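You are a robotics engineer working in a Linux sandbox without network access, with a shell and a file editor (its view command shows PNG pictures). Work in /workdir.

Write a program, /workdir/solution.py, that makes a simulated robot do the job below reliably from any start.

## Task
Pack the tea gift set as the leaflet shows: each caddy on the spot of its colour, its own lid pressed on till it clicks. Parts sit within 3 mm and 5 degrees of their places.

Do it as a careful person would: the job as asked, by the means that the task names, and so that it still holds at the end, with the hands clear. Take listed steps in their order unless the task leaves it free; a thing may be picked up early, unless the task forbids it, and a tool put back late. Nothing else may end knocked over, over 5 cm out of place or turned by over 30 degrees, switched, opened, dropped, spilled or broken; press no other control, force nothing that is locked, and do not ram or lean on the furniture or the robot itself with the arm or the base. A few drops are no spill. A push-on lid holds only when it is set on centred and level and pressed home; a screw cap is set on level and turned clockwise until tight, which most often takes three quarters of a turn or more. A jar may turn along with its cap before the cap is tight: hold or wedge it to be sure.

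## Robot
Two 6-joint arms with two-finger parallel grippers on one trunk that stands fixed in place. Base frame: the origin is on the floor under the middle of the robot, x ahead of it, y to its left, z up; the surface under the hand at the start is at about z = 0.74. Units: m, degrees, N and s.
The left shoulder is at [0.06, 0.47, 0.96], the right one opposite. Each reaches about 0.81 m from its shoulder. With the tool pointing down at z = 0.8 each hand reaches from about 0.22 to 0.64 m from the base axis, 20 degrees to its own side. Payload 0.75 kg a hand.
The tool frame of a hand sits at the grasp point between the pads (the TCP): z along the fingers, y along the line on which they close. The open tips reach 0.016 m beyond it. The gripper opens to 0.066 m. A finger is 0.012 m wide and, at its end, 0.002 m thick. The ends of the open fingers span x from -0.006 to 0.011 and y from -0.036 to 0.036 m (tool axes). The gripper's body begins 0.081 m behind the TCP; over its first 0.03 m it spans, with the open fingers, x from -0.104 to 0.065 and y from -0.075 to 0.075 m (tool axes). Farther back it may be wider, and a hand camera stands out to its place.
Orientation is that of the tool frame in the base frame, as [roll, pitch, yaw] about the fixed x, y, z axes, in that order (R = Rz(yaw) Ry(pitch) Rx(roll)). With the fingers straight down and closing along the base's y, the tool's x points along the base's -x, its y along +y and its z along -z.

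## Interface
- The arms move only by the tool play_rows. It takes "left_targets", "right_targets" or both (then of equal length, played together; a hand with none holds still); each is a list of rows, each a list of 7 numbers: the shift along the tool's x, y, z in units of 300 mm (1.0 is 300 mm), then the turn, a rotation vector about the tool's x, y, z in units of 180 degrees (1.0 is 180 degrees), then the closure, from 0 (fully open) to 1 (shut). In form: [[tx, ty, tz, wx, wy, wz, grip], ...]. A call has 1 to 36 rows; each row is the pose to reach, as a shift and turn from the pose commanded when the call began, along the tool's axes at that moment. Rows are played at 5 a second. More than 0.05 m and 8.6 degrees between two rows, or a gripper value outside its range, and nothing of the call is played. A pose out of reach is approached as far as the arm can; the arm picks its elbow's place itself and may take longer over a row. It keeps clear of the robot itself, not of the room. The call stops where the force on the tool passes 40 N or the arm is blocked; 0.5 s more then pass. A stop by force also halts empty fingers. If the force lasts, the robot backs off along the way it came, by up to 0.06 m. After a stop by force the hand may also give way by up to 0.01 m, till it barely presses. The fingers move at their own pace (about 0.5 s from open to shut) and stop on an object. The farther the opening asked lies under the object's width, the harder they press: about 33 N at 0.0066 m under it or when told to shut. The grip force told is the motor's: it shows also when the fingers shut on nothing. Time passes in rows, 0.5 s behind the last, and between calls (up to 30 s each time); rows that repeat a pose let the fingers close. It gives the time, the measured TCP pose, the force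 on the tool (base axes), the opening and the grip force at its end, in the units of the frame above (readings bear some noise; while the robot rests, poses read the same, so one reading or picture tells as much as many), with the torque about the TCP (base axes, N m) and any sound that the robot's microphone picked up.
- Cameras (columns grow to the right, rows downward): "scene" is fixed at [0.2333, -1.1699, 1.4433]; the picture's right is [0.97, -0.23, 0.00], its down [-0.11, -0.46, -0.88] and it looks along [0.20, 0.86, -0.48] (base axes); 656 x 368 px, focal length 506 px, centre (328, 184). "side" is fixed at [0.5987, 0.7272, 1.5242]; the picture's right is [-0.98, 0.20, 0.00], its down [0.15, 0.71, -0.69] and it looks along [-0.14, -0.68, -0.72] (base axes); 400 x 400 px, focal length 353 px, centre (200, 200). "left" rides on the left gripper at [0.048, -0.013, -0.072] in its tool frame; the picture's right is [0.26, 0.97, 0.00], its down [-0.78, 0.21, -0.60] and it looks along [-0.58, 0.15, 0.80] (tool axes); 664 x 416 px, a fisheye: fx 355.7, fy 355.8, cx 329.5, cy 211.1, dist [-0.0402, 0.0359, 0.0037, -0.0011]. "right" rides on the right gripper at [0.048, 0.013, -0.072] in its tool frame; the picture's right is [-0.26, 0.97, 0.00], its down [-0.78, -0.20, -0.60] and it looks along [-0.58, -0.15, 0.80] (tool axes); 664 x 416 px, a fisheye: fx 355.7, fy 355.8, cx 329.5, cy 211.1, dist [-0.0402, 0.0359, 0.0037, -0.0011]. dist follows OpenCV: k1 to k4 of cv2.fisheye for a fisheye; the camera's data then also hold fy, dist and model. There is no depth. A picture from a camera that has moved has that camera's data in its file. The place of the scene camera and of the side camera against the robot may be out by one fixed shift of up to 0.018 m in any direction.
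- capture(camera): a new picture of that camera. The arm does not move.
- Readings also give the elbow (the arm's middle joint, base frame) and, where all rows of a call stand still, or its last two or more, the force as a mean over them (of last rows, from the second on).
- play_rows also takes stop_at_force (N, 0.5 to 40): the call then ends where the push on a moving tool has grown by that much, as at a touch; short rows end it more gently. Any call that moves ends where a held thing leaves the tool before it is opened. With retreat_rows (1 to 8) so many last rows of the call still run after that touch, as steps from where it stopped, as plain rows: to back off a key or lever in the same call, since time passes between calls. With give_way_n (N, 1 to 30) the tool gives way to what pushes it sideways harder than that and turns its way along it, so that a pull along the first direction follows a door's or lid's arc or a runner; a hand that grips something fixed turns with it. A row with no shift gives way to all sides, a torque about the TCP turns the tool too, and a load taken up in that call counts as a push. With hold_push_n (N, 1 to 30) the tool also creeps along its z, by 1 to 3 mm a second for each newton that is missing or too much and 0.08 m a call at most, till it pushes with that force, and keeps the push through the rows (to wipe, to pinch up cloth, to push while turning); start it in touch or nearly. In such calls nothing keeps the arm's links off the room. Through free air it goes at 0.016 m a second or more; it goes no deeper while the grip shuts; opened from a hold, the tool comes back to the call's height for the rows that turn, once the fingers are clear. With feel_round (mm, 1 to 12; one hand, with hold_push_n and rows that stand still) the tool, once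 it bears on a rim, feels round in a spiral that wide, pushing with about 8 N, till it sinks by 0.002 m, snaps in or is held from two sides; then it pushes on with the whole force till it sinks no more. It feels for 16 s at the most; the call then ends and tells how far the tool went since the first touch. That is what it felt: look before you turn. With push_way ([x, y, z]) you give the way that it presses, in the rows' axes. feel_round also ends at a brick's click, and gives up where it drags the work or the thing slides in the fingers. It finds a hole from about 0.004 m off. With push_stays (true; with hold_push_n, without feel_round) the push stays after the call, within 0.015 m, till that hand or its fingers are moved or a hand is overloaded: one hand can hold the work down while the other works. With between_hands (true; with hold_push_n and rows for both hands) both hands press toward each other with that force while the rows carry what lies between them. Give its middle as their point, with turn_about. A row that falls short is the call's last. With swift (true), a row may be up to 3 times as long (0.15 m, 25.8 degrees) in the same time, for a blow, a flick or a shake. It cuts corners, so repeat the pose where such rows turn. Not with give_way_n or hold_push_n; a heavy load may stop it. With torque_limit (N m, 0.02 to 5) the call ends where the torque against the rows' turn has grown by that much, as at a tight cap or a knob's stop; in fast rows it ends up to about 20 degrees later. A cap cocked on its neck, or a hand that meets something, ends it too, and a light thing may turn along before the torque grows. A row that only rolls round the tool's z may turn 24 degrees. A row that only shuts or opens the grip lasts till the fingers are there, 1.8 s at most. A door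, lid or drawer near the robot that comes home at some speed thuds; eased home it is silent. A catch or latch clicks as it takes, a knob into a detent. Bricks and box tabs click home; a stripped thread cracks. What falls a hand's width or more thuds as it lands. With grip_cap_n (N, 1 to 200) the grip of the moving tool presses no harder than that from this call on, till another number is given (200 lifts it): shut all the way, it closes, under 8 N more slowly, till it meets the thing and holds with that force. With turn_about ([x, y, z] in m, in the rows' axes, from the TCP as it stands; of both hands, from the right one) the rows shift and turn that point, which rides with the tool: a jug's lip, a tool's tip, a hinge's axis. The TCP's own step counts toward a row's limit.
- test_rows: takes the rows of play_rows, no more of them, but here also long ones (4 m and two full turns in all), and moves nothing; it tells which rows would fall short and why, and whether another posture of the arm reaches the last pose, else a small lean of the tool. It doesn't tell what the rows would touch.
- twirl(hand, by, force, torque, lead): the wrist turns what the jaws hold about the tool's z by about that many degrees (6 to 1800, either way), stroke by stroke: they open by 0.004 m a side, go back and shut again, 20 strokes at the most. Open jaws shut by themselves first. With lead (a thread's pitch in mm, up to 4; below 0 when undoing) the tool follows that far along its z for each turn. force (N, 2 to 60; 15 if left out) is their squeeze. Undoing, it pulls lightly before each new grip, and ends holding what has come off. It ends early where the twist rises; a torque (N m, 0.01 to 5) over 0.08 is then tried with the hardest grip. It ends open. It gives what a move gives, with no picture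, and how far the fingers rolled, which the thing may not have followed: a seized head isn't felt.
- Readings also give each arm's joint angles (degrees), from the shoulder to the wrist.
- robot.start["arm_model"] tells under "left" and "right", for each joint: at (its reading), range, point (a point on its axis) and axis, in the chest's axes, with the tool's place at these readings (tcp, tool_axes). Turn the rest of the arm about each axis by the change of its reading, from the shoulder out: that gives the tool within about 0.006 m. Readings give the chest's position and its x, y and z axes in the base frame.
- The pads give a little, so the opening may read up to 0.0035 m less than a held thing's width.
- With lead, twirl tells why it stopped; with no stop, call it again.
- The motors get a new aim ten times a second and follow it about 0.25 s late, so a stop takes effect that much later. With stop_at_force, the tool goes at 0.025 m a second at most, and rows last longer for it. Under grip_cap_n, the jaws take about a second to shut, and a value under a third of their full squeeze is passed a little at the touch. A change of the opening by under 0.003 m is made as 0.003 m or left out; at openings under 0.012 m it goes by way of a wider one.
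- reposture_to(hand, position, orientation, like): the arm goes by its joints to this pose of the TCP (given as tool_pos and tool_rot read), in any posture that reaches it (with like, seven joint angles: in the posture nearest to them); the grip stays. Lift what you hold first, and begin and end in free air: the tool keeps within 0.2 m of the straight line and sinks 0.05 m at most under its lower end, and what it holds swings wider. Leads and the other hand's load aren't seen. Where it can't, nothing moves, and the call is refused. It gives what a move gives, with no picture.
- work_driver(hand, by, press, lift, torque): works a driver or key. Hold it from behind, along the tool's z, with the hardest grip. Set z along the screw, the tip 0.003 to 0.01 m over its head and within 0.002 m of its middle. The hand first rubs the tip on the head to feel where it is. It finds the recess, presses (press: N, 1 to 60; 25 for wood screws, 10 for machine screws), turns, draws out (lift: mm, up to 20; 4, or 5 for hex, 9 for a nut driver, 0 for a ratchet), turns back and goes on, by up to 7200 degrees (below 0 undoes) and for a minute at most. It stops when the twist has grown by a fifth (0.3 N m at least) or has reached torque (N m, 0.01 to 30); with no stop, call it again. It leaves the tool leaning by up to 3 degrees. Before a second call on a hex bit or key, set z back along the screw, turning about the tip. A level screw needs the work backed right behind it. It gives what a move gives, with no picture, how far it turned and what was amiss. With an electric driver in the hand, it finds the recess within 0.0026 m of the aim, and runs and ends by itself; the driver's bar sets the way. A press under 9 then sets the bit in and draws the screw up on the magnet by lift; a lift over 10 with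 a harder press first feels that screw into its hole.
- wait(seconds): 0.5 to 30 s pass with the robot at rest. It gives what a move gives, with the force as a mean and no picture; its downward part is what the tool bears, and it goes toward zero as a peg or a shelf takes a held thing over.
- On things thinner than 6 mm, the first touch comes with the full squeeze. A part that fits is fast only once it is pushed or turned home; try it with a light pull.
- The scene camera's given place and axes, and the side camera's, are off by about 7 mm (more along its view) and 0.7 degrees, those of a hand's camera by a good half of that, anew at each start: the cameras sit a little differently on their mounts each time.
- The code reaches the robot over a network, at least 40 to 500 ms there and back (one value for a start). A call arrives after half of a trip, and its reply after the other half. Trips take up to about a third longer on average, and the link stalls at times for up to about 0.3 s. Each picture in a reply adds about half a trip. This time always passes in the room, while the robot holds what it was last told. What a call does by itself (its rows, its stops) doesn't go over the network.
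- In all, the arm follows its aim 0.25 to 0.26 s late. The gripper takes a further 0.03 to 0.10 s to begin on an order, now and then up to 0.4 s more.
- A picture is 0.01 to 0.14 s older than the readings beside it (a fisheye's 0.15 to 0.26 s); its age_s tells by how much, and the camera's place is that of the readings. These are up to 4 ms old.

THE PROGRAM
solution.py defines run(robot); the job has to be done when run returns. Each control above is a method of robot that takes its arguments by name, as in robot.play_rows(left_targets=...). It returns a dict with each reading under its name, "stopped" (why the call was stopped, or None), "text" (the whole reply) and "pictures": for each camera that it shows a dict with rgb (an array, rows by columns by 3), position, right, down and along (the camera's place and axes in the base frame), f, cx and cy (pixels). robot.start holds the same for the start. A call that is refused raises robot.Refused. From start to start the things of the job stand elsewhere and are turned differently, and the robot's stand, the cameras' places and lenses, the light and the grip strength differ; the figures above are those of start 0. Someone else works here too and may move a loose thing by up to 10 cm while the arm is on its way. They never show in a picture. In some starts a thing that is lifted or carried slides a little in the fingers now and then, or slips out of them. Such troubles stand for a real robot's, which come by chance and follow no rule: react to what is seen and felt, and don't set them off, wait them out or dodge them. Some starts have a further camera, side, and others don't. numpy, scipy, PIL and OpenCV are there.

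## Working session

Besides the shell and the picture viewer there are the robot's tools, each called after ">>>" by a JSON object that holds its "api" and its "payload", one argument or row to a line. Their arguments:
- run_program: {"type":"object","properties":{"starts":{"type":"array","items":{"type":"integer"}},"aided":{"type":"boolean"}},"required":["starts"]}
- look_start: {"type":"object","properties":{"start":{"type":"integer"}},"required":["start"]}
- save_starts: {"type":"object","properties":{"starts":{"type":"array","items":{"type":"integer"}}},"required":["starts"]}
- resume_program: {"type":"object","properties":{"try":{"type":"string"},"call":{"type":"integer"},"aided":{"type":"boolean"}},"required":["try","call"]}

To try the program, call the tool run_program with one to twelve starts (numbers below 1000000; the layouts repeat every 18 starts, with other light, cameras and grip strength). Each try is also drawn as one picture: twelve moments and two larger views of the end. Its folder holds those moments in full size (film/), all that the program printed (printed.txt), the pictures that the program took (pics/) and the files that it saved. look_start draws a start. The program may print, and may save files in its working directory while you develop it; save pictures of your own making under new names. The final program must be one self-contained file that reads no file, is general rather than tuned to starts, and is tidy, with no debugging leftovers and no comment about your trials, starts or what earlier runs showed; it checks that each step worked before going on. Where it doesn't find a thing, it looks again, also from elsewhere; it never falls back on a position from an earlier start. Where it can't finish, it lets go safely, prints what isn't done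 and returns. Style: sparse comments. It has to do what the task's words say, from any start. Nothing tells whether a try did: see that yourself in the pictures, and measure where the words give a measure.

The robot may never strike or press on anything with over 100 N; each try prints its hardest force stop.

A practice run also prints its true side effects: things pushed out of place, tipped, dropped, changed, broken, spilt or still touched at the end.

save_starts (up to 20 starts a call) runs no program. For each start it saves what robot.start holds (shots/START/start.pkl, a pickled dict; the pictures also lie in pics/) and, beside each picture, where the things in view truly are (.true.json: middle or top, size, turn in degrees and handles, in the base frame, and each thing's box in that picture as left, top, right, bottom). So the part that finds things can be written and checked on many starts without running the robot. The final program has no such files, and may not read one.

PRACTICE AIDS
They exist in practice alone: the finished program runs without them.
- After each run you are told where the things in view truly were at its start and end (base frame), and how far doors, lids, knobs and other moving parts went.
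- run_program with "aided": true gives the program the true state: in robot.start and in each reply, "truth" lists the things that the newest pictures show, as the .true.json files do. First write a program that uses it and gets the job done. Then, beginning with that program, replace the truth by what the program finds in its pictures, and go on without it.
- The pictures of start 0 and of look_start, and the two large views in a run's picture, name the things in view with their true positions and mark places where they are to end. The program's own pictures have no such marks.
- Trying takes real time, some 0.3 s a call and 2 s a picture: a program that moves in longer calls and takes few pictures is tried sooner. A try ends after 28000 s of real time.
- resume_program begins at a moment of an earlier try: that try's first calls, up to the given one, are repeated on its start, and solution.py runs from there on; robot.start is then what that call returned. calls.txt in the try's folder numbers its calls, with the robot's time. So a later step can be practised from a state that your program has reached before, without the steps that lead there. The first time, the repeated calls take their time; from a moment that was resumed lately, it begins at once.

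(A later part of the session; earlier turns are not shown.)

```bash
cd /workdir; cat src/f_world.py src/g_search.py
```

```text
# ---------------------------------------------------------------- what is known about the room

ARM_PRIOR = np.diag(np.square([*np.multiply([0.7, 0.5, 0.5, 2.5, 2.5, 2.5], DEG), 9 * MM, 4 * MM, 3 * MM,
                               *[0.25 * DEG] * 3, *[1.0 * MM] * 3, *[0.5 * DEG] * 3]))
ARM_DRIFT = np.diag(np.square([*np.multiply([0.02, 0.02, 0.03, 0.06, 0.06, 0.06], DEG), *[0.12 * MM] * 3, *[0] * 9]))


class Thing(Frame):
    def __init__(self, kind, T, parent=None):
        super().__init__(T, parent, kind.shape)
        self.kind, self.origin, self.packed, self.lost = kind, T, False, False
        self.expected = self.matched = 0

    @property
    def centre(self):
        return apply(self.world, self.shape.middle)

    @property
    def share(self):
        """How much of its outline the last picture bore out."""
        return self.matched / (self.expected + 5)

    def correct(self, step):
        self.T = nudged(self.T, step)


def camera_pose(picture):
    u, _, v = np.linalg.svd(np.column_stack([picture["right"], picture["down"], picture["along"]]))
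    return pose(picture["position"], u @ v)


class World:
    """The things and the arms' calibrations, under one covariance that every picture narrows."""

    def __init__(self, robot):
        self.robot, self.things, self.slots, self.cov = robot, [], {}, np.zeros((0, 0))
        self.tray = self.mat = None
        self.surroundings = [Thing(PLATFORM, pose())]
        self.arms = [Arm(robot, "left"), Arm(robot, "right")]
        for arm in self.arms:
            self.reset(arm, ARM_PRIOR)

    def reset(self, owner, cov):
        if owner not in self.slots:
            self.slots[owner] = slice(len(self.cov), len(self.cov) + len(cov))
            self.cov = np.pad(self.cov, (0, len(cov)))
        slot = self.slots[owner]
        self.cov[slot], self.cov[:, slot] = 0, 0
        self.cov[slot, slot] = cov

    def loosen(self, owner, cov):
        self.cov[self.slots[owner], self.slots[owner]] += cov

    def jolt(self, across):
        """The tray may have been pushed by so many millimetres, and what is packed in it by a little more."""
        G = np.zeros((len(self.cov), 6))
        for thing in self.things:
            if thing is self.tray or thing.packed:
                G[self.slots[thing]] = carrying(thing.T[:3, 3] - self.tray.T[:3, 3])
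                self.loosen(thing, thing.kind.round * spread(0.4, 0.4, 0, 0, 0, 0))
        self.cov += G @ spread(across, across, 0, 0, 0, across / 3) @ G.T

    def add(self, kind, T, cov, beside=None):
        """A new thing; one placed beside another shares that one's doubt."""
        thing = Thing(kind, T)
        self.things.append(thing)
        self.reset(thing, 0 * cov)
        if beside:
            self.cov[self.slots[thing]] = self.cov[self.slots[beside]]
            self.cov[:, self.slots[thing]] = self.cov[:, self.slots[beside]]
        self.loosen(thing, cov)
        return thing

    def all(self, family):
        return [thing for thing in self.things if thing.kind.family == family]

    def standing(self, *but):
        """Everything that is known to be somewhere and isn't in a hand."""
        held = [arm.held for arm in self.arms]
        return [thing for thing in self.surroundings + self.things if not (thing.lost or thing in held or thing in but)]

    def scene(self, view):
        bodies = [thing for thing in self.surroundings + self.things if not thing.lost] + self.other(view.arm).body()
        return [body for body in bodies if view.shows(body)]

    def other(self, arm):
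        return self.arms[1 - self.arms.index(arm)]

    def view(self, arm, picture=None):
        """A picture from the hand, with the hand where its calibration puts it."""
        picture = picture or self.robot.capture(camera=arm.side)["pictures"][arm.side]
        arm.refine(camera_pose(picture) @ inv(arm.mount))
        view = View(picture, Frame(arm.camera, arm.hand), arm.fingers(), arm.gain)
        view.arm, view.q = arm, arm.q
        self.balance(view)
        return view

    def balance(self, view):
        """Scales the picture's colours till the large surfaces show their usual ones."""
        pixels = view.grid(14).reshape(-1, 2)
        seen = view.sample(pixels)
        if self.mat:
            material = view.cast(view.rays(pixels), self.scene(view))[1]
            plain = np.isin(material, [MATERIAL[name] for name in ("mat", "cream", "table")])
            plain &= misfit(tones(seen), material) < 25
        else:
            material, tone = np.full(len(seen), MATERIAL["mat"]), tones(seen)
            plain = (np.abs(tone[:, 1:]).max(1) < 0.2) & (seen.mean(1) > 55) & (view.rays(pixels)[:, 2] < -0.6)
        if plain.sum() > 25:
            view.gain = view.arm.gain = view.gain * np.median(USUAL[material[plain]] / np.maximum(seen[plain], 1), 0)

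    def fit_camera(self, view):
        """Places the camera on the hand by the outline of the fingers."""
        fits = []
        for shift in [(0, 0, 0), *itertools.product((-4 * MM, 4 * MM), repeat=3)]:
            view.frame.T = shifted(view.arm.mount, shift)
            edges, _ = fit([view], [], dict.fromkeys(view.fingers, 40), [view.frame], spread(4, 4, 4, 0.35, 0.35, 0.35))
            fits.append((sum(edge.matched(1) for edge in edges) - norm(shift), view.frame.T))
        view.frame.T = view.arm.camera = max(fits, key=lambda f: f[0])[1]

    def absorb(self, H, before, after, change):
        """Spreads what was learnt about the quantities H over everything that is tied to them."""
        gain = self.cov @ H.T @ np.linalg.inv(before)
        cov = self.cov - gain @ (before - after) @ gain.T
        self.cov = (cov + cov.T) / 2
        for owner, slot in self.slots.items():
            owner.correct(gain[slot] @ change)

    def anchor(self, view, thing, seen):
        """Takes in that the view shows the thing roughly at a given pose."""
        hand, H = view.frame.parent, np.zeros((6, len(self.cov)))
        H[:, self.slots[view.arm]] = -carrying(seen[:3, 3] - hand.T[:3, 3]) @ view.arm.sensitivity(view.q)
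        H[:, self.slots[thing]] = np.eye(6)
        self.absorb(H, H @ self.cov @ H.T + spread(4, 4, 4, 1, 1, 1), 0, gap(seen, thing.T))
        hand.T = view.arm.true(view.q)

    def level(self, thing, z):
        """Takes in that the thing stands flat at a height."""
        H = np.zeros((3, len(self.cov)))
        H[:, self.slots[thing]] = np.eye(6)[2:5]
        change = np.array([z - thing.T[2, 3], *rotvec(swing(thing.T[:3, 2], UP))[:2]])
        self.absorb(H, H @ self.cov @ H.T + spread(0, 0, 0.2, 0.2, 0.2, 0)[2:5, 2:5], 0, change)

    def learn(self, view):
        """Fits the hand and everything known to the view; things that don't match it are left out."""
        arm, hand = view.arm, view.frame.parent
        hand.T = arm.true(view.q)
        scene = self.scene(view)
        self.loosen(arm, ARM_DRIFT)
        for thing in self.things:
            thing.expected = thing.matched = 0
        # A divider is edge-on to the camera of the hand that holds it.
        things = [thing for thing in scene if thing in self.slots and not (thing is arm.held and thing.kind in HOLDERS)]
        while things:
            free = [hand, *things]
            start = [frame.T for frame in free]
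            H = np.zeros((6 * len(free), len(self.cov)))
            H[:6, self.slots[arm]] = arm.sensitivity(view.q)
            for k, thing in enumerate(things, 1):
                H[6 * k:6 * k + 6, self.slots[thing]] = np.eye(6)
            before = H @ self.cov @ H.T
            before[:6, :6] += spread(0.15, 0.15, 0.15, 0.03, 0.03, 0.03) + 0.002 * np.diag(np.diag(before)[:6])
            reaches = {thing: self.doubt(view, thing, before, k) for k, thing in enumerate(things, 1)}
            view.edges, after = fit([view], scene, reaches, free, before)
            for edge in view.edges:
                edge.body.expected, edge.body.matched = edge.expected, edge.matched()
            change = np.concatenate([gap(frame.T, T) for frame, T in zip(free, start)])
            for frame, T in zip(free, start):
                frame.T = T
            good = [thing for thing in things if thing.matched >= 0.3 * thing.expected or not thing.matched]
            if len(good) == len(things):
                self.absorb(H, before, after, change)
                break
            things = good
        hand.T = arm.true(view.q)
        return view

    @staticmethod
    def doubt(view, thing, cov, k):
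        """How many pixels off the thing's edges may be."""
        centre, G = thing.centre, np.zeros((6, len(cov)))
        G[:, 6 * k:6 * k + 6] = np.eye(6)
        if thing is not view.arm.held:
            G[:, :6] = -carrying(centre - view.frame.parent.T[:3, 3])
        variance, size = np.diag(G @ cov @ G.T), min(thing.shape.radius, 0.15)
        error = math.sqrt(variance[:3].sum() + variance[3:].sum() * size ** 2 / 2)
        return float(np.clip(2 * error * view.focal[0] / max(norm(centre - view.eye) - size / 2, 0.09), 4, 40))

    def look(self, arm):
        return self.learn(self.view(arm))


# ---------------------------------------------------------------- finding things

ROOM = np.array([(0.26, -0.68), (0.84, 0.62)])


def lattice(low, high, step):
    return np.stack(np.meshgrid(*(np.arange(a, b, step) for a, b in zip(low, high))), -1).reshape(-1, 2)


def overhang(mat, places):
    """How far places lie outside the mat, and the outward direction."""
    local = (places - mat.T[:2, 3]) @ mat.T[:2, :2]
    outside = (local - np.clip(local, MAT.shape.low[:2], MAT.shape.high[:2])) @ mat.T[:2, :2].T
    return np.linalg.norm(outside, axis=-1), unit(outside)


def level_poses(places, yaws, z=MAT_Z):
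    poses = np.repeat([pose(R=rot_z(yaw)) for yaw in yaws], len(places), 0)
    poses[:, :2, 3], poses[:, 2, 3] = np.tile(places, (len(yaws), 1)), z
    return poses


def over_tray(tray, places):
    return np.all(np.abs((places - tray.T[:2, 3]) @ tray.T[:2, :2]) < [0.068, 0.134], -1)


def ground(world, places):
    """The height of the table, the mat or the tray's floor."""
    return np.where(overhang(world.mat, places)[0] > 0, TABLE_Z, MAT_Z + FLOOR * MM * over_tray(world.tray, places))


def standing_poses(kind, world, places):
    """Round things on their foot: level, or leaning over the mat's edge."""
    out, direction = overhang(world.mat, places)
    foot = kind.shape.cones[0, 4]
    leaning = (out > 0) & (out < foot)
    tilt = leaning * np.arcsin((MAT_Z - TABLE_Z) / (foot + out))
    poses = level_poses(places, [0], np.where(leaning, MAT_Z - out * np.tan(tilt), ground(world, places)))
    poses[:, :3, :3] = Rotation.from_rotvec(np.cross(UP, np.pad(direction, ((0, 0), (0, 1)))) * tilt[:, None]).as_matrix()
    return poses


def lying_poses(kind, world, places):
    lying = pose(R=rot_y(87 if kind is CUP else 90))
    yaws = range(0, 360, 20)
    return level_poses(places, yaws, np.tile(ground(world, places), len(yaws)) + 23.7 * MM) @ lying @ pose(-kind.shape.middle)


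def tilt_of(T):
    return angle(T[:3, 2], UP)


def aligned(kind, target, T):
    """The pose that looks the same as target and is nearest to T."""
    if kind.round:
        return pose(target[:3, 3], swing(T[:3, 2], target[:3, 2]) @ T[:3, :3])
    return target if target[:3, 0] @ T[:3, 0] > 0 else target @ pose(R=rot_z(180))


def rest_spread(world, kind, T, across):
    """How uncertain a resting pose is; a thing that stands on flat ground can only be off along it."""
    edge = overhang(world.mat, T[:2, 3] + 0.006 * DIRECTIONS[44:56, :2])[0] if kind.round else np.zeros(1)
    if edge.max() > 0 and edge.min() < 0.025 and tilt_of(T) < 45:
        return spread(across, across, 2.5, 7, 7, 1)
    if tilt_of(T) > 2.5 or (kind is not TRAY and T[2, 3] > ground(world, T[:2, 3]) + 2.5 * MM):
        return spread(across, across, 3, *[8 if kind.round else 2] * 3)
    return spread(across, across, 0.15, 0.1, 0.1, 1 if kind.round else across)


def candidates(world, kind, low, high):
    """Sets of poses in which the kind may rest within a rectangle, the likelier set first."""
    if kind is TRAY or kind is COVER:
        yield level_poses(lattice(low, high, 0.014), range(0, 360 if kind is TRAY else 180, 8))
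    elif not kind.round:
        places = lattice(low, high, 0.005)
        yield level_poses(places[overhang(world.mat, places)[0] == 0], range(0, 180, 10))
    else:
        yield standing_poses(kind, world, lattice(low, high, 0.005))
        if kind.family != "lid":
            yield lying_poses(kind, world, lattice(low, high, 0.009))


def sharpen(views, kind, T):
    """The best-fitting level pose in the close neighbourhood of T."""
    for step in (3 * MM, 1.2 * MM):
        near = level_poses(lattice((-2 * step,) * 2, (2.1 * step,) * 2, step) * [2, 1], np.arange(-3, 4) * step * 500, 0)
        T = T @ near[agreement(views, kind.shape, T @ near).argmax()]
    return T


def taken(points, others):
    """Which points lie within other things."""
    inside = np.zeros(len(points), bool)
    for other in others:
        if other.kind not in (TABLE, MAT, TRAY, *HOLDERS.values()):
            inside |= other.shape.distance(apply(inv(other.world), points)) < 6 * MM
    return inside


def settle_in(world, kind, views, T):
    """Fits the kind to the views from near T; gives the share of its edges that they show, and the pose."""
    thing = Thing(kind, T if kind.round else sharpen(views, kind, T))
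    showing = [view for view in views if view.shows(thing) and norm(view.eye - thing.centre) < 0.5]
    reach = min(22, 3 + 1.8 / min([norm(view.eye - thing.centre) for view in showing], default=1))
    scene = [thing, *world.standing()]
    if kind is TRAY:
        # The tray is sought before the camera's tilt and height are known.
        edges, _ = fit(showing, [thing], {thing: 30}, [thing], spread(15, 15, 20, 5, 5, 5))
    else:
        edges, _ = fit(showing, scene, {thing: reach}, [thing], rest_spread(world, kind, thing.T, 4))
    if kind.round and tilt_of(thing.T) < 45 and overhang(world.mat, thing.T[:2, 3])[0] > 0:
        thing.T = standing_poses(kind, world, thing.T[None, :2, 3])[0]
        edges, _ = fit(showing, scene, {thing: 5}, [thing], spread(2, 2, 1, 3, 3, 1))
    return sum(edge.matched(1.8) for edge in edges) / (sum(edge.expected for edge in edges) + 15), thing.T


def likeliest(kind, views, T):
    """The kind's colour variant that the views bear out best at T."""
    variants = next((kinds.values() for kinds in (CADDIES, CLOSED, LIDS) if kind in kinds.values()), [kind])
    return max(variants, key=lambda variant: agreement(views, variant.shape, T[None])[0])


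def sightings(world, kind, views, count=1, low=ROOM[0], high=ROOM[1]):
    """Up to count poses at which both colours and edges show a thing of the kind, the best first."""
    found = []
    for poses in candidates(world, kind, low, high):
        if len(poses) > 5000:
            poses = poses[~taken(poses[:, :3, :3] @ kind.shape.middle + poses[:, :3, 3], world.standing())]
            poses = poses[np.argsort(-agreement(views, kind.shape, poses, 6))[:4000]]
        middles = poses[:, :3, :3] @ kind.shape.middle + poses[:, :3, 3]
        scores = np.where(taken(middles, world.standing()), -1, agreement(views, kind.shape, poses))
        for _ in range(2 * count + 2):
            if not np.any(scores > 0.005) or sum(share > 0.8 for _, share, _ in found) >= count:
                break
            best = scores.argmax()
            scores[np.linalg.norm(middles - middles[best], axis=1) < 0.03] = -1
            share, T = settle_in(world, kind, views, poses[best])
            if likeliest(kind, views, T) is kind:
                found.append((share + agreement(views, kind.shape, T[None])[0], share, T))
        if sum(share > 0.72 for _, share, _ in found) >= count:
            break
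    best = []
    for _, share, T in sorted(found, key=lambda f: -f[0]):
        apart = all(norm(apply(T, kind.shape.middle) - apply(other, kind.shape.middle)) > 0.03 for other in best)
        if apart and share > (0.3 if kind in HOLDERS else 0.7 if world.tray is None else 0.45):
            best.append(T)
    return best[:count]
```

```bash
cd /workdir; cat src/h_plan.py
```

```text
# ---------------------------------------------------------------- grips and ways

TIP = np.array([(-1.2, 0, 16.75), (8.8, 0, 16.75)]) * MM
PALM_SKIN = PALM.skin(0.018)
FINGER_SKINS = {sign: shape.skin(0.006) for sign, shape in FINGERS.items()}


class Grip:
    """The hand's pose in a thing's frame, the thing's width there, and how much the grip is disliked."""

    def __init__(self, R, point, width, cost, by_tips=True):
        self.T, self.width, self.cost = pose(np.multiply(point, MM) - R @ PAD, R), width * MM, cost
        if by_tips:
            self.T[2, 3] += point[2] * MM - apply(self.T, TIP)[:, 2].min()


def grips_for(kind, lying=False):
    def dislike(lean):
        return (lean / 50) ** 2 + 0.3 * (lean < 0)

    leans = (0, 10, 20, 28, 35, 41, 47, 53, -15, -30, -45)
    if kind is COVER:
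        return [Grip(rot_x(across) @ tool(0, along), (0, 0, 98.5), 12, dislike(along) + (across / 35) ** 2, False)
                for along in (0, 15, 28, 40, 50, -20, -35) for across in (0, 15, -15, 28, -28, 38, -38)]
    if not kind.round:
        offsets = (33, -33, -50, -84, -100, -110, 100) if kind is LONG else (26, -26, -38, -48)
        return [Grip(tool(0, lean), (x, 0, z), 3, dislike(lean) + abs(x) / 100 + (z - 19) / 4)
                for lean in leans for x in offsets for z in (19, 23)[:1 + (lean > 40)]]
    width = 2000 * kind.shape.high[0] - (kind is CUP)
    grips = [Grip(tool(0, lean), (0, 0, 3 if kind.family == "lid" else 34), width, dislike(lean)) for lean in leans]
    if kind.family == "caddy":
        grips += [Grip(tool(0, lean), (0, 0, 40), width, dislike(lean) + 0.7) for lean in (28, 35, 41, 47)]
    if lying:
        grips += [Grip(tool(0, lean), (0, 0, 25), width, 1, False) for lean in (70, 90, 110, 130, -70, -90, -110, -130)]
    return grips


def hand_skin(opening):
    """Points on the hand, and the room that each should keep."""
    points = np.vstack([PALM_SKIN, *(skin + [0, sign * opening / 2, 0] for sign, skin in FINGER_SKINS.items())])
    return points, 1 * MM + 0.045 * (TIP[0, 2] - points[:, 2])


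class Obstacles:
    def __init__(self, bodies):
        self.bodies = [(inv(body.world), body.shape) for body in bodies]

    def slack(self, T, points, margins):
        """The least room beyond their margins that points carried at T keep, up to 2 cm."""
        points, least = apply(T, points), 0.02
        low, high = points.min(0), points.max(0)
        for back, shape in self.bodies:
            centre, extent = apply(back, (low + high) / 2), np.abs(back[:3, :3]) @ (high - low) / 2 + 0.03
            if np.all(centre + extent > shape.low) and np.all(centre - extent < shape.high):
                local = apply(back, points)
                near = np.all((local > shape.low - 0.03) & (local < shape.high + 0.03), 1)
                if near.any():
                    least = min(least, (shape.distance(local[near]) - margins[near]).min())
        return least


def awkwardness(q):
    """Grows near the wrist's singularity, the ends of the joints' ranges and the end of the reach."""
    over = np.maximum([(26 - q[4] / DEG) / 14, (abs(q[5]) / DEG - 125) / 40, (abs(q[3]) / DEG - 100) / 40,
                       (42 - q[2] / DEG) / 14, (q[2] / DEG - 135) / 20], 0)
    return np.square(over).sum() + 0.25 * (q[3] / (90 * DEG)) ** 2 + 0.05 * abs(q[5])


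def backed(T, distance):
    return T @ pose([0, 0, -distance])


def reachable(arm, T):
    """T, drawn toward the shoulder as far as the reach asks."""
    wrist = backed(T, LINKS[5, 2])[:3, 3] - arm.base[:3, 3]
    return shifted(T, -unit(wrist * [1, 1, 0]) * 1.1 * max(0.0, norm(wrist) - SPAN + 0.005))


def opening_for(width):
    return min(OPEN, width + 0.016)


def stance(arm, kind, T, hold, width, rise, obstacles, grace=0.0):
    """The cost and pose of the best way to have the hand at hold on the kind at T, with room to come and go."""
    options = []
    for yaw in range(0, 360, 15 if kind.round else 180):
        hand = T @ pose(R=rot_z(yaw)) @ hold
        if hand[2, 2] < -0.3 and norm(backed(hand, LINKS[5, 2])[:3, 3] - arm.base[:3, 3]) < SPAN:
            joints = [arm.joints(hand, 0.003 - grace), arm.joints(shifted(hand, rise * UP), 0.002 - grace),
                      arm.joints(reachable(arm, backed(hand, 0.06)))]
            if all(q is not None for q in joints):
                options.append((sum(map(awkwardness, joints)) / 3, hand))
    best, skin = (np.inf, None), hand_skin(opening_for(width))
    for cost, hand in sorted(options, key=lambda option: option[0]):
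        if cost >= best[0]:
            break
        room = obstacles.slack(hand, *skin)
        for later in (backed(hand, 0.02), backed(hand, 0.045), shifted(hand, 0.025 * UP)):
            room = room if room < -grace else min(room, obstacles.slack(later, *skin))
        ample = 1.5 * MM if kind.family == "lid" else 4 * MM
        cost += np.square(max(0.0, 1 - room / ample))
        if room >= -grace and cost < best[0]:
            best = cost, hand
    return best


def smooth(u):
    u = np.clip(u, 0, 1)
    return u * u * (3 - 2 * u)


def paced(path, step):
    """The joint path cut into rows that start and end gently."""
    path = np.array(path)
    places = np.array([chain(q)[2][:3, 3] for q in path])
    effort = np.maximum(np.linalg.norm(np.diff(places, axis=0), axis=1) / step,
                        (np.abs(np.diff(path, axis=0)) / [1, 1, 1, 1.3, 1.3, 1.5]).max(1) / (150 * step * DEG))
    total = np.concatenate([[0], np.cumsum(effort + 1e-6)])
    marks = eased(math.ceil(total[-1]) + 1) * total[-1]
    return list(np.column_stack([np.interp(marks, total, column) for column in path.T]))


def arcs(arm, start, end):
    """Joint paths from start to end, the flattest first; a held thing only turns about the vertical where it can."""
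    first, last = arm.true(start), arm.true(end)
    change = last[:3, :3] @ first[:3, :3].T
    tipping = swing(change.T @ UP, UP)
    twist = heading((change @ tipping.T)[:, 0])
    u = np.linspace(0, 1, 41)[1:]
    for lift, tuck in ((0, 0), (4, 0), (9, 0), (15, 0), (23, 0), (33, 0), (45, 0), (25, 20), (40, 30), (55, 45)):
        progress = smooth((u - 0.15) / 0.7) if lift else u
        path = start + np.outer(progress, end - start)
        path[:, 1] -= lift * DEG * smooth(u / 0.3) * smooth((1 - u) / 0.3)
        path[:, 2] += tuck * DEG * smooth(u / 0.4) * smooth((1 - u) / 0.4)
        if not arm.held:
            if np.all((path > LIMITS[:, 0]) & (path < LIMITS[:, 1])) or not lift:
                yield list(path)
            continue
        for turn in (twist, twist - math.copysign(360, twist)):
            level = []
            for q, share in zip(path, progress):
                R = rot_z(share * turn) @ rot(share * rotvec(tipping)) @ first[:3, :3]
                level.append(arm.joints(backed(pose(backed(arm.true(q), LINKS[5, 2])[:3, 3], R), -LINKS[5, 2]), -0.004))
            if all(q is not None for q in level) and np.abs(np.diff(level, axis=0)).max() < 35 * DEG:
                yield level


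def paths(arm, T):
    """Joint paths to T: plain arcs first, then arcs with a straight rise before and a straight descent after."""
    here = arm.true(arm.q)
    for rises in ((0, 0), (0.04, 0), (0, 0.04), (0.04, 0.04), (0.09, 0.09)):
        out, back = (arm.line(H, reachable(arm, shifted(H, rise * UP)), 0.012) for H, rise in zip((here, T), rises))
        if out and back:
            for arc in arcs(arm, out[-1], back[-1]):
                yield [*out, *arc, *back[::-1], arm.joints(T)]


def way_to(arm, T, obstacles):
    """Joint rows that take the hand and its load to T through free air, or None."""
    if arm.joints(T) is None:
        return None
    points, margins = hand_skin(arm.width)
    if arm.held:
        load = apply(arm.held.T, arm.held.shape.skin(0.015))
        points, margins = np.vstack([points, load]), np.concatenate([margins, np.full(len(load), 2 * MM)])
    ends = [(H[:3, 3], obstacles.slack(H, points, margins) - 3 * MM, apply(H, points)[:, 2].min() - 3 * MM)
            for H in (arm.true(arm.q), T)]
    for path in paths(arm, T):
        for q in path[::2] + path[1::2]:
            H = arm.true(q)
            need = min(0.014, *(room + 0.15 * norm(H[:2, 3] - at[:2]) for at, room, _ in ends))
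            floor = min(MAT_Z + 0.075, *(low + max(0.0, norm(H[:2, 3] - at[:2]) - 0.025) for at, _, low in ends))
            if apply(H, points)[:, 2].min() < floor or obstacles.slack(H, points, margins) < need:
                break
        else:
            return paced([arm.q, *path], 0.025 if arm.held else 0.035)
    return None


def viewpoint(arm, target, distance, turn=0, lean=0, roll=0, floor=0.14):
    """A pose from which the hand's camera sees the target, with the hand at least floor above the mat."""
    for extra in range(0, 60, 5):
        R = tool(heading(target - arm.shoulder) + turn, lean + extra, roll)
        T = pose(target - distance * R @ rot_y(-24) @ UP - R @ arm.mount[:3, 3], R)
        T[2, 3] += max(0.0, MAT_Z + floor - apply(T, hand_skin(OPEN)[0])[:, 2].min())
        if arm.joints(T, 0.004) is not None:
            return T
    return None


class Hop:
    """One pick and place: which arm takes a thing how, and where it goes."""

    def __init__(self, cost, arm, grip, hand, target, final):
        self.cost, self.arm, self.grip, self.hand, self.target, self.final = cost, arm, grip, hand, target, final


def rise_for(kind, packed):
    """How far a thing goes straight up from, or down to, its place."""
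    if kind is COVER:
        return 0.072 if packed else 0.03
    return 0.042 if packed and kind.family != "lid" else 0.03


def free_places(world, thing):
    """Level places on the mat with room around them for a round thing."""
    places = apply(world.mat.T, np.pad(lattice((-0.15, -0.42), (0.151, 0.421), 0.025), ((0, 0), (0, 1))))
    room = np.full(len(places), 0.06)
    for other in world.standing(thing):
        if other.kind not in (TABLE, MAT):
            for height in (0.006, 0.03):
                room = np.minimum(room, other.shape.distance(apply(inv(other.world), places + height * UP)))
    return places[room > 0.036], room[room > 0.036]


def route(world, thing, goal, whim):
    """The first hop of the best way to the goal: straight there, or to a place where a better grip can be had."""
    kind, lying = thing.kind, tilt_of(thing.T) > 45
    obstacles, grips = Obstacles(world.standing(thing)), grips_for(kind, lying)
    keys = [(arm, grip) for arm in world.arms for grip in grips]
    dislike = {key: key[1].cost + whim() for key in keys}

    def rated(T, among, packed=False):
        rating = {key: stance(key[0], kind, T, key[1].T, key[1].width, rise_for(kind, packed), obstacles) for key in among}
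        return dict(sorted(((key, value) for key, value in rating.items() if value[1] is not None),
                           key=lambda item: item[1][0] + dislike[item[0]]))

    there = rated(goal, keys, True)
    here = rated(thing.T, keys if kind.round else there, over_tray(world.tray, thing.centre[:2]))
    best = min((Hop(here[key][0] + there[key][0] + dislike[key], *key, here[key][1], goal, True)
                for key in here if key in there and not lying), key=lambda hop: hop.cost, default=None)
    if not kind.round or not here or not there or (best and best.cost < 1.6):
        return best
    places, room = free_places(world, thing)
    strain = sum(np.maximum(np.linalg.norm(places - key[0].shoulder, axis=1) - 0.58, 0) ** 2
                 for key in (next(iter(here)), next(iter(there))))
    righting = [key for key in here if abs(tilt_of(key[1].T) - 180) < 60]
    tried = []
    for place in places[np.argsort(20 * strain - 10 * room + 0.3 * np.linalg.norm(places - thing.centre, axis=1))]:
        if len(tried) == 14 or (best and len(tried) >= 5):
            break
        if any(norm(place - other) < 0.04 for other in tried):
            continue
        tried.append(place)
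        if righting:
            targets, firsts, seconds = [pose(place)], righting[:6], list(there)[:3]
        else:
            targets = lying_poses(kind, world, place[None, :2])[::3]
            firsts, seconds = list(here)[:3], [key for key in keys if 115 < tilt_of(key[1].T) < 140]
        for target in targets:
            put, taken_up = rated(target, firsts), rated(target, seconds)
            if put and taken_up:
                onward = min(value[0] + dislike[key] + there.get(key, [0])[0] for key, value in taken_up.items())
                for key, (cost, _) in put.items():
                    cost += here[key][0] + 0.5 * dislike[key] + onward + 1.5
                    if best is None or cost < best.cost:
                        best = Hop(cost, *key, here[key][1], target, False)
    return best
```

```bash
cd /workdir; cat src/i_skills.py; cat src/d_models.py
```

```text
# ---------------------------------------------------------------- looking round

class Trouble(Exception):
    """A step that didn't work out and may be tried again."""


def must(condition, otherwise):
    if not condition:
        raise Trouble(otherwise)


WANTED = {COVER: 1, LONG: 1, SHORT: 3, **dict.fromkeys([*CADDIES.values(), *LIDS.values()], 1), CUP: 4}


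def coverage(view, points, bodies=(), steep=0.8):
    """How well the view shows points past the fingers and other bodies, from 0 to 1."""
    distance, rays = np.linalg.norm(points - view.eye, axis=1), unit(points - view.eye)
    clear = view.inside(view.project(points), 25) & (view.cast(rays, bodies)[0] > distance)
    return clear * np.minimum(0.33 / distance, 1) ** 2 * np.clip(-rays[:, 2] / steep, 0, 1) ** 2


class Scout(World):
    """Moves the hands through free air and finds the things with their cameras."""

    def __init__(self, robot):
        super().__init__(robot)
        self.unseen = [Thing(UNSEEN, pose())]
        self.parked, self.wanted = set(), dict(WANTED)
        self.first_views = {arm: self.view(arm, robot.start["pictures"][arm.side]) for arm in self.arms}

    def obstacles(self, arm):
        other = self.other(arm)
        return Obstacles(self.standing() + self.unseen + other.body() + [other.held] * bool(other.held))

    def travel(self, arm, T):
        self.park(self.other(arm))
        self.go(arm, T)

    def go(self, arm, T):
        if not arm.synced:
            arm.sync()
        path = way_to(arm, T, self.obstacles(arm))
        must(path, f"the {arm.side} hand has no free way")
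        self.parked.discard(arm)
        must(arm.follow(path, hold=3), f"the {arm.side} arm was stopped on its way")

    def park(self, arm):
        if arm not in self.parked:
            self.go(arm, pose(arm.shoulder + [0.25, 0, 0.05], tool(0, 0)))
            self.parked.add(arm)

    def reach(self, arm, T):
        """Goes to a viewpoint, if there is a way."""
        if T is None or not way_to(arm, T, Obstacles(self.standing() + self.unseen)):
            return False
        arm.grip = arm.grip if arm.held else 0.0
        self.travel(arm, T)
        return True

    def vantage(self, eye, thing):
        """Brings a hand's camera to where it sees the thing well, a flat one from the side; tells whether it could."""
        other = self.other(eye)
        if not other.held:
            self.park(other)
        obstacles, skin = self.obstacles(eye), hand_skin(OPEN)[0]
        points = apply(thing.world, RANDOM.permutation(thing.shape.skin(0.03))[:60])
        screens = other.body() + [near for near in self.standing(thing) if norm(near.centre - thing.centre) < 0.12]

        def worth(T):
            view = self.first_views[eye].moved(T)
            toward = unit(thing.centre - view.eye)
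            facing = -toward[2] if thing.kind.round or thing.kind is TRAY else abs(toward @ thing.world[:3, 1])
            seen = coverage(view, points + 3 * MM * UP, screens, 0.3).mean() * 0.27 / norm(thing.centre - view.eye)
            return seen * (0.3 + facing) - 0.1 * awkwardness(eye.joints(T))

        low, high = (0.22 if other.held else 0.17, -60, -10, -20), (0.36, 60, 45, 20)
        hands = [viewpoint(eye, thing.centre, *RANDOM.uniform(low, high), 0.1) for _ in range(90)]
        hands = [T for T in hands if T is not None and obstacles.slack(T, skin, np.full(len(skin), 0.025)) > 0
                 and eye.sign * (T[1, 3] - other.hand.T[1, 3]) > 0.1]
        for T in sorted(hands, key=worth, reverse=True)[:5]:
            if worth(T) > 0.05 and way_to(eye, T, obstacles):
                eye.grip = 0.0
                self.go(eye, T)
                return True
        return False

    def visit(self, arm, place, *how):
        return self.reach(arm, viewpoint(arm, np.array([*place[:2], MAT_Z]), *how))

    def find_tray(self, arm):
        for place in ((0.55, -0.03), (0.55, -0.2), (0.55, 0.15), (0.42, -0.03)):
            if not self.visit(arm, place, 0.36, 10 * arm.sign):
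                continue
            view = self.view(arm)
            view.weigh()
            found = sightings(self, TRAY, [view], 1, (0.35, -0.4), (0.8, 0.35))
            if not found:
                continue
            flat = pose([*found[0][:2, 3], MAT_Z], rot_z(heading(found[0][:, 0])))
            if self.tray is None:
                self.tray = self.add(TRAY, flat, spread(40, 40, 0.01, 0.001, 0.001, 5))
                self.mat = self.add(MAT, flat @ pose([-0.055, 0, 0]), spread(4, 4, 0.01, 0.001, 0.001, 0.5), self.tray)
                self.surroundings += [Thing(kind, pose(), self.mat) for kind in (TABLE, LEAFLET)]
            elif self.tray.lost:
                self.replace_tray(flat)
            self.anchor(view, self.tray, found[0])
            self.learn(view)
            if self.tray.matched > 0.6 * self.tray.expected:
                return view
        raise Trouble("the tray is not to be seen")

    def replace_tray(self, T):
        """The tray has been found elsewhere; what is packed in it has gone along."""
        move = aligned(TRAY, T, self.tray.T) @ inv(self.tray.T)
        for thing in self.things:
            if thing is self.tray or thing.packed:
                thing.T, thing.lost = move @ thing.T, False
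        self.jolt(5)

    def calibrate(self, arm):
        """Learns the arm's errors from views of the tray in very different postures."""
        self.fit_camera(self.first_views[arm])
        views = [self.find_tray(arm)]
        for aside, distance, turn, lean, roll in ((0, 0.27, -35, -5, 0), (0, 0.24, 35, 10, 0),
                                                  (0.03, 0.2, 0, 30, 20), (0.05, 0.17, -10, 0, -20)):
            if self.visit(arm, self.tray.centre + [0, arm.sign * aside, 0], distance, arm.sign * turn, lean, roll):
                views.append(self.look(arm))
        return views

    def sweep(self, arm, places, views=(), distance=0.31):
        """Takes further views till each place has been seen well about twice."""
        points = np.column_stack([places, np.full(len(places), MAT_Z + 0.02)])
        seen = sum((coverage(view, points) for view in views), np.zeros(len(points)))
        hands = [viewpoint(arm, target, distance, *RANDOM.uniform((-45, -25, -25), (45, 15, 25)))
                 for target in RANDOM.choice(points, 150)]
        hands = [T for T in hands if T is not None and awkwardness(arm.joints(T)) < 2]
        gains = np.array([coverage(self.first_views[arm].moved(T), points) for T in hands]).reshape(-1, len(points))
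        chosen, taken_now = [], []
        while len(gains) and len(chosen) < 9:
            worth = (np.sqrt(np.minimum(seen + gains, 1.8)) - np.sqrt(np.minimum(seen, 1.8))).sum(1)
            best = worth.argmax()
            if worth[best] < min(4, 0.05 * len(points)):
                break
            chosen.append(hands[best])
            seen += gains[best]
            gains[[norm(T[:3, 3] - hands[best][:3, 3]) < 0.07 for T in hands]] = 0
        while chosen:
            T = chosen.pop(np.argmin([np.abs(arm.joints(T, -0.01) - arm.q).max() for T in chosen]))
            if self.reach(arm, T):
                taken_now.append(self.look(arm))
        return taken_now

    def area(self, arm):
        """The arm's half of the mat and of the table round it."""
        ys = sorted([-0.02 * arm.sign, 0.54 * arm.sign])
        return apply(self.mat.T, np.pad(lattice((-0.2, ys[0]), (0.27, ys[1]), 0.03), ((0, 0), (0, 1))))[:, :2]

    def spot_colours(self, views):
        """The colours of the tray's spots, from its left end on."""
        spots = apply(self.tray.T, [[ROW * MM, (1.5 - k) * PITCH * MM, FLOOR * MM] for k in range(4)])
        off = np.zeros((4, 4))
        for view in views:
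            pixels = view.project(spots)
            seen = view.inside(pixels) & (view.cast(view.rays(pixels), [self.tray])[1] == MATERIAL["spot"])
            misfits = misfit(tones(view.sample(pixels))[:, None], [MATERIAL[colour] for colour in COLOURS])
            off += seen[:, None] * np.minimum(misfits, 30)
        return [COLOURS[k] for k in min(itertools.permutations(range(4)), key=lambda order: off[range(4), order].sum())]

    def missing(self):
        counts = {kind: count - sum(thing.kind is kind and not thing.lost for thing in self.things)
                  for kind, count in self.wanted.items()}
        return {kind: count for kind, count in counts.items() if count > 0}

    def discover(self, views, *within):
        """Searches the views for all that is missing."""
        for view in views:
            view.frame.parent.T = view.arm.true(view.q)
            view.weigh()
            view.mask([thing for thing in self.things if not thing.lost and thing.kind is not MAT and view.shows(thing)])
        for kind, count in self.missing().items():
            for T in sightings(self, kind, views, count, *within):
                lost = [thing for thing in self.things if thing.kind is kind and thing.lost]
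                thing = min(lost, key=lambda other: norm(other.T[:3, 3] - T[:3, 3]), default=None)
                if thing is None:
                    thing = self.add(kind, T, rest_spread(self, kind, T, 4))
                    if kind in HOLDERS:
                        thing.holder = self.add(HOLDERS[kind], T, rest_spread(self, kind, T, 4))
                thing.T, thing.lost, thing.packed = T, False, False
                self.reset(thing, rest_spread(self, kind, T, 4))
                for view in views:
                    view.mask([thing])

    def survey(self):
        views = []
        for arm in self.arms:
            views += self.calibrate(arm)
            views += self.sweep(arm, self.area(arm), views)
        self.discover(views)
        for view in views:
            self.learn(view)
        self.colours = self.spot_colours(views)
        self.search()
        self.unseen = []

    def search(self):
        """Looks for whatever is missing: first round where it last was, then everywhere."""
        for thing in self.things:
            if thing.lost:
                last = thing.centre[:2]
                arm = min(self.arms, key=lambda arm: norm(arm.shoulder[:2] - last))
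                near = lattice(last - 0.12, last + 0.121, 0.03)
                self.discover(self.sweep(arm, near[np.linalg.norm(near - last, axis=1) < 0.125], (), 0.26),
                              last - 0.17, last + 0.17)
        for arm in 2 * self.arms:
            if self.missing():
                self.discover(self.sweep(arm, self.area(arm)))

# ---------------------------------------------------------------- the parts of the set

PITCH = 66
FLOOR = 8
ROW = 33


class Kind:
    """What a thing is: its family and colour, its shape in its own frame and its weight in newtons."""

    def __init__(self, family, shape, weight=0.0, colour=""):
        self.family, self.shape, self.weight, self.colour = family, shape, weight, colour
        self.name = f"{colour} {family}".strip()
        self.round = family in ("caddy", "lid", "cup")
        self.height = shape.high[2]


def finger_shape(sign):
    shape = Shape().prism([(-1.2, 0, 16.75), (8.8, 0, 16.75), (8.8, sign * 1.65, 16.75), (-1.2, sign * 1.65, 16.75)],
                          [(-15.8, sign * 4, -25), (17.3, sign * 4, -25), (17.3, sign * 19.5, -25),
                           (-15.8, sign * 19.5, -25)], "finger")
    near = [(-16.8, 3.5, -24), (17.8, 3.5, -24), (17.8, 20, -24), (-16.8, 20, -24)]
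    far = [(-24, 3.5, -75), (31, 3.5, -75), (31, 25, -75), (-24, 25, -75)]
    shape.prism(np.multiply(near, [1, sign, 1]), np.multiply(far, [1, sign, 1]), "hidden", edges=False)
    knuckle = [(20, -39), (26, -44), (30.5, -51), (31.5, -57), (28, -64), (20, -64)]
    return shape.prism([(x, sign * 3.5, z) for x, z in knuckle], [(x, sign * 25, z) for x, z in knuckle],
                       "hidden", edges=False).done(2)


def palm_shape():
    shape = Shape().box((-30, 30), (-75, 75), (-115, -78), "hidden").box((-32, 32), (-32, 32), (-230, -115), "hidden")
    camera = [(56, -66), (68, -82), (52, -94), (40, -78)]
    shape.prism([(x, -26, z) for x, z in camera], [(x, 26, z) for x, z in camera], "hidden")
    return shape.box((-104, -45), (-26, 26), (-160, -105), "hidden").done(12)


def tray_shape(colours):
    shape = Shape().box((-75.8, 75.8), (-141.9, 141.9), (0, 7.9), "red")
    shape.box((-66.2, 66.2), (-132.2, 132.2), (7.9, FLOOR), "cream")
    profile = [(66.2, 132.2, 7.9), (70.2, 136.3, 7.9), (70.2, 136.3, 36.6), (67.6, 133.7, 39.6), (66.2, 132.2, 39.6)]
    for s in (-1, 1):
        shape.prism([(s * x, -y, z) for x, y, z in profile], [(s * x, y, z) for x, y, z in profile], "gold")
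        shape.prism([(-x, s * y, z) for x, y, z in profile], [(x, s * y, z) for x, y, z in profile], "gold")
        shape.box((-5.5, 5.5), (s * 127.7, s * 132.2), (FLOOR, 39.6), "hidden", edges=False)
        for y in (-PITCH, 0, PITCH):
            shape.box((s * 61.7, s * 66.2), (y - 5.5, y + 5.5), (FLOOR, 39.6), "hidden", edges=False)
    for k, colour in enumerate(colours):
        shape.cone((FLOOR, FLOOR + 0.05), (22.5, 22.5), colour, at=(ROW, (1.5 - k) * PITCH), rims=(1,))
    return shape.done(6)


def divider_shape(length, notches, from_top):
    def plate(outline):
        shape.prism([(x, -1.5, z) for x, z in outline], [(x, 1.5, z) for x, z in outline], "red")

    shape, cuts = Shape(), [-length / 2, *(n + d for n in notches for d in (-2, 2)), length / 2]
    for a, b in zip(cuts[::2], cuts[1::2]):
        sides = []
        for x, inward in ((a, 1), (b, -1)):
            if x in (cuts[0], cuts[-1]):
                side = [(2.2, 0), (0, 3), (0, 31.7)]
            else:
                side = [(0, 0), (0, 26), (1.8, 31.7)] if from_top else [(1.8, 0), (0, 5.7), (0, 31.7)]
            sides += [(x + inward * back, z) for back, z in side[::inward]]
        plate(sides)
    for n in notches:
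        low, high = (0, 15) if from_top else (16.5, 31.7)
        plate([(n - 2, low), (n + 2, low), (n + 2, high), (n - 2, high)])
    return shape.done(2)


def holder_shape(length):
    xs = (-length / 2, length / 2)
    return Shape().box(xs, (2.7, 10), (0, 12), "holder").box(xs, (-10, -2.7), (0, 12), "holder").done(5)


def caddy_shape(colour, closed):
    shape = Shape().cone((0, 7), (23.8, 23.8), colour, rims=(0,)).cone((7, 38), (23.8, 23.8), colour + " side", rims=())
    if closed:
        return shape.cone((38, 60.5), (23.8, 23.8), colour, rims=(1,)).cone((60.5, 61.4), (23.8, 23.2), colour).done(3)
    shape.cone((38, 47.5), (23.8, 23.8), colour, rims=(1,)).cone((47.5, 55), (22, 22), "tin", rims=(0,))
    return shape.cone((55, 57.2), (22, 20.3), "tin", top="mouth", rims=(1,)).done(3)


def lid_shape(colour):
    return Shape().cone((0, 13), (23.8, 23.8), colour).cone((13, 13.9), (23.8, 23.2), colour, rims=(1,)).done(3)


def cup_shape():
    shape = Shape().cone((0, 3), (15.9, 16.5), "china").cone((3, 13.1), (16.5, 23.1), "china", rims=(1,))
    shape.cone((13.1, 37.4), (23.1, 24.4), "china", rims=(1,)).cone((37.4, 40.5), (24.4, 24.6), "stripe", rims=(1,))
    shape.cone((40.5, 46.8), (24.6, 25), "china", top="rim", rims=(1,))
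    return shape.cone((46.8, 46.85), (22, 22), "bowl", rims=(1,)).done(3)


def cover_shape():
    shape = Shape().box((-140.1, 140.1), (-74.1, 74.1), (0, 69), "red")
    for s in (-1, 1):
        shape.box((-127.3, 127.3), (s * 12, s * 61.2), (69, 69.05), "any")
    turn = (np.arange(8) + 0.5) * np.pi / 4
    u, v = 6.2 * np.cos(turn), 6.2 * np.sin(turn)
    rings = [np.column_stack([x + u * math.cos(tilt * DEG), v, z + u * math.sin(tilt * DEG)])
             for x, z, tilt in ((44.3, 69, 0), (44.3, 85.5, 0), (40, 96, 45), (29.5, 100.3, 90))]
    rings += [ring * [-1, 1, 1] for ring in rings[::-1]]
    for near, far in zip(rings, rings[1:]):
        shape.prism(near, far, "gold")
    return shape.done(6)


FINGERS = {sign: finger_shape(sign) for sign in (-1, 1)}
PALM = palm_shape()
FOREARM = Shape().cone((-50, 340), (50, 50), "hidden").done(12)
TABLE = Kind("table", Shape().box((-205, 500), (-580, 1200), (-39, -9), "table", edges=False).done(12))
LEAFLET = Kind("leaflet", Shape().prism([(205, -330, -9), (480, -330, -9), (480, -330, 450), (350, -330, 450)],
                                        [(205, 170, -9), (480, 170, -9), (480, 170, 450), (350, 170, 450)],
                                        "any", edges=False).done(12))
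PLATFORM = Kind("platform", Shape().box((-200, 175), (-700, 700), (500, 840), "any", edges=False).done(12))
UNSEEN = Kind("unseen", Shape().box((250, 900), (-800, 800), (700, 860), "any", edges=False).done(12))
MAT = Kind("mat", Shape().box((-180, 180), (-450, 450), (-9, 0), "table", "mat").done(12))
TRAY = Kind("tray", tray_shape(["spot"] * 4))
LONG = Kind("long divider", divider_shape(263, (-PITCH, 0, PITCH), True), 0.2)
SHORT = Kind("short divider", divider_shape(130.6, (0,), False), 0.1)
HOLDERS = {LONG: Kind("holder", holder_shape(160)), SHORT: Kind("holder", holder_shape(80))}
CADDIES = {colour: Kind("caddy", caddy_shape(colour, False), 0.6, colour) for colour in COLOURS}
CLOSED = {colour: Kind("caddy", caddy_shape(colour, True), 0.7, colour) for colour in COLOURS}
LIDS = {colour: Kind("lid", lid_shape(colour), 0.1, colour) for colour in COLOURS}
CUP = Kind("cup", cup_shape(), 0.5)
COVER = Kind("cover", cover_shape(), 1.5)
```

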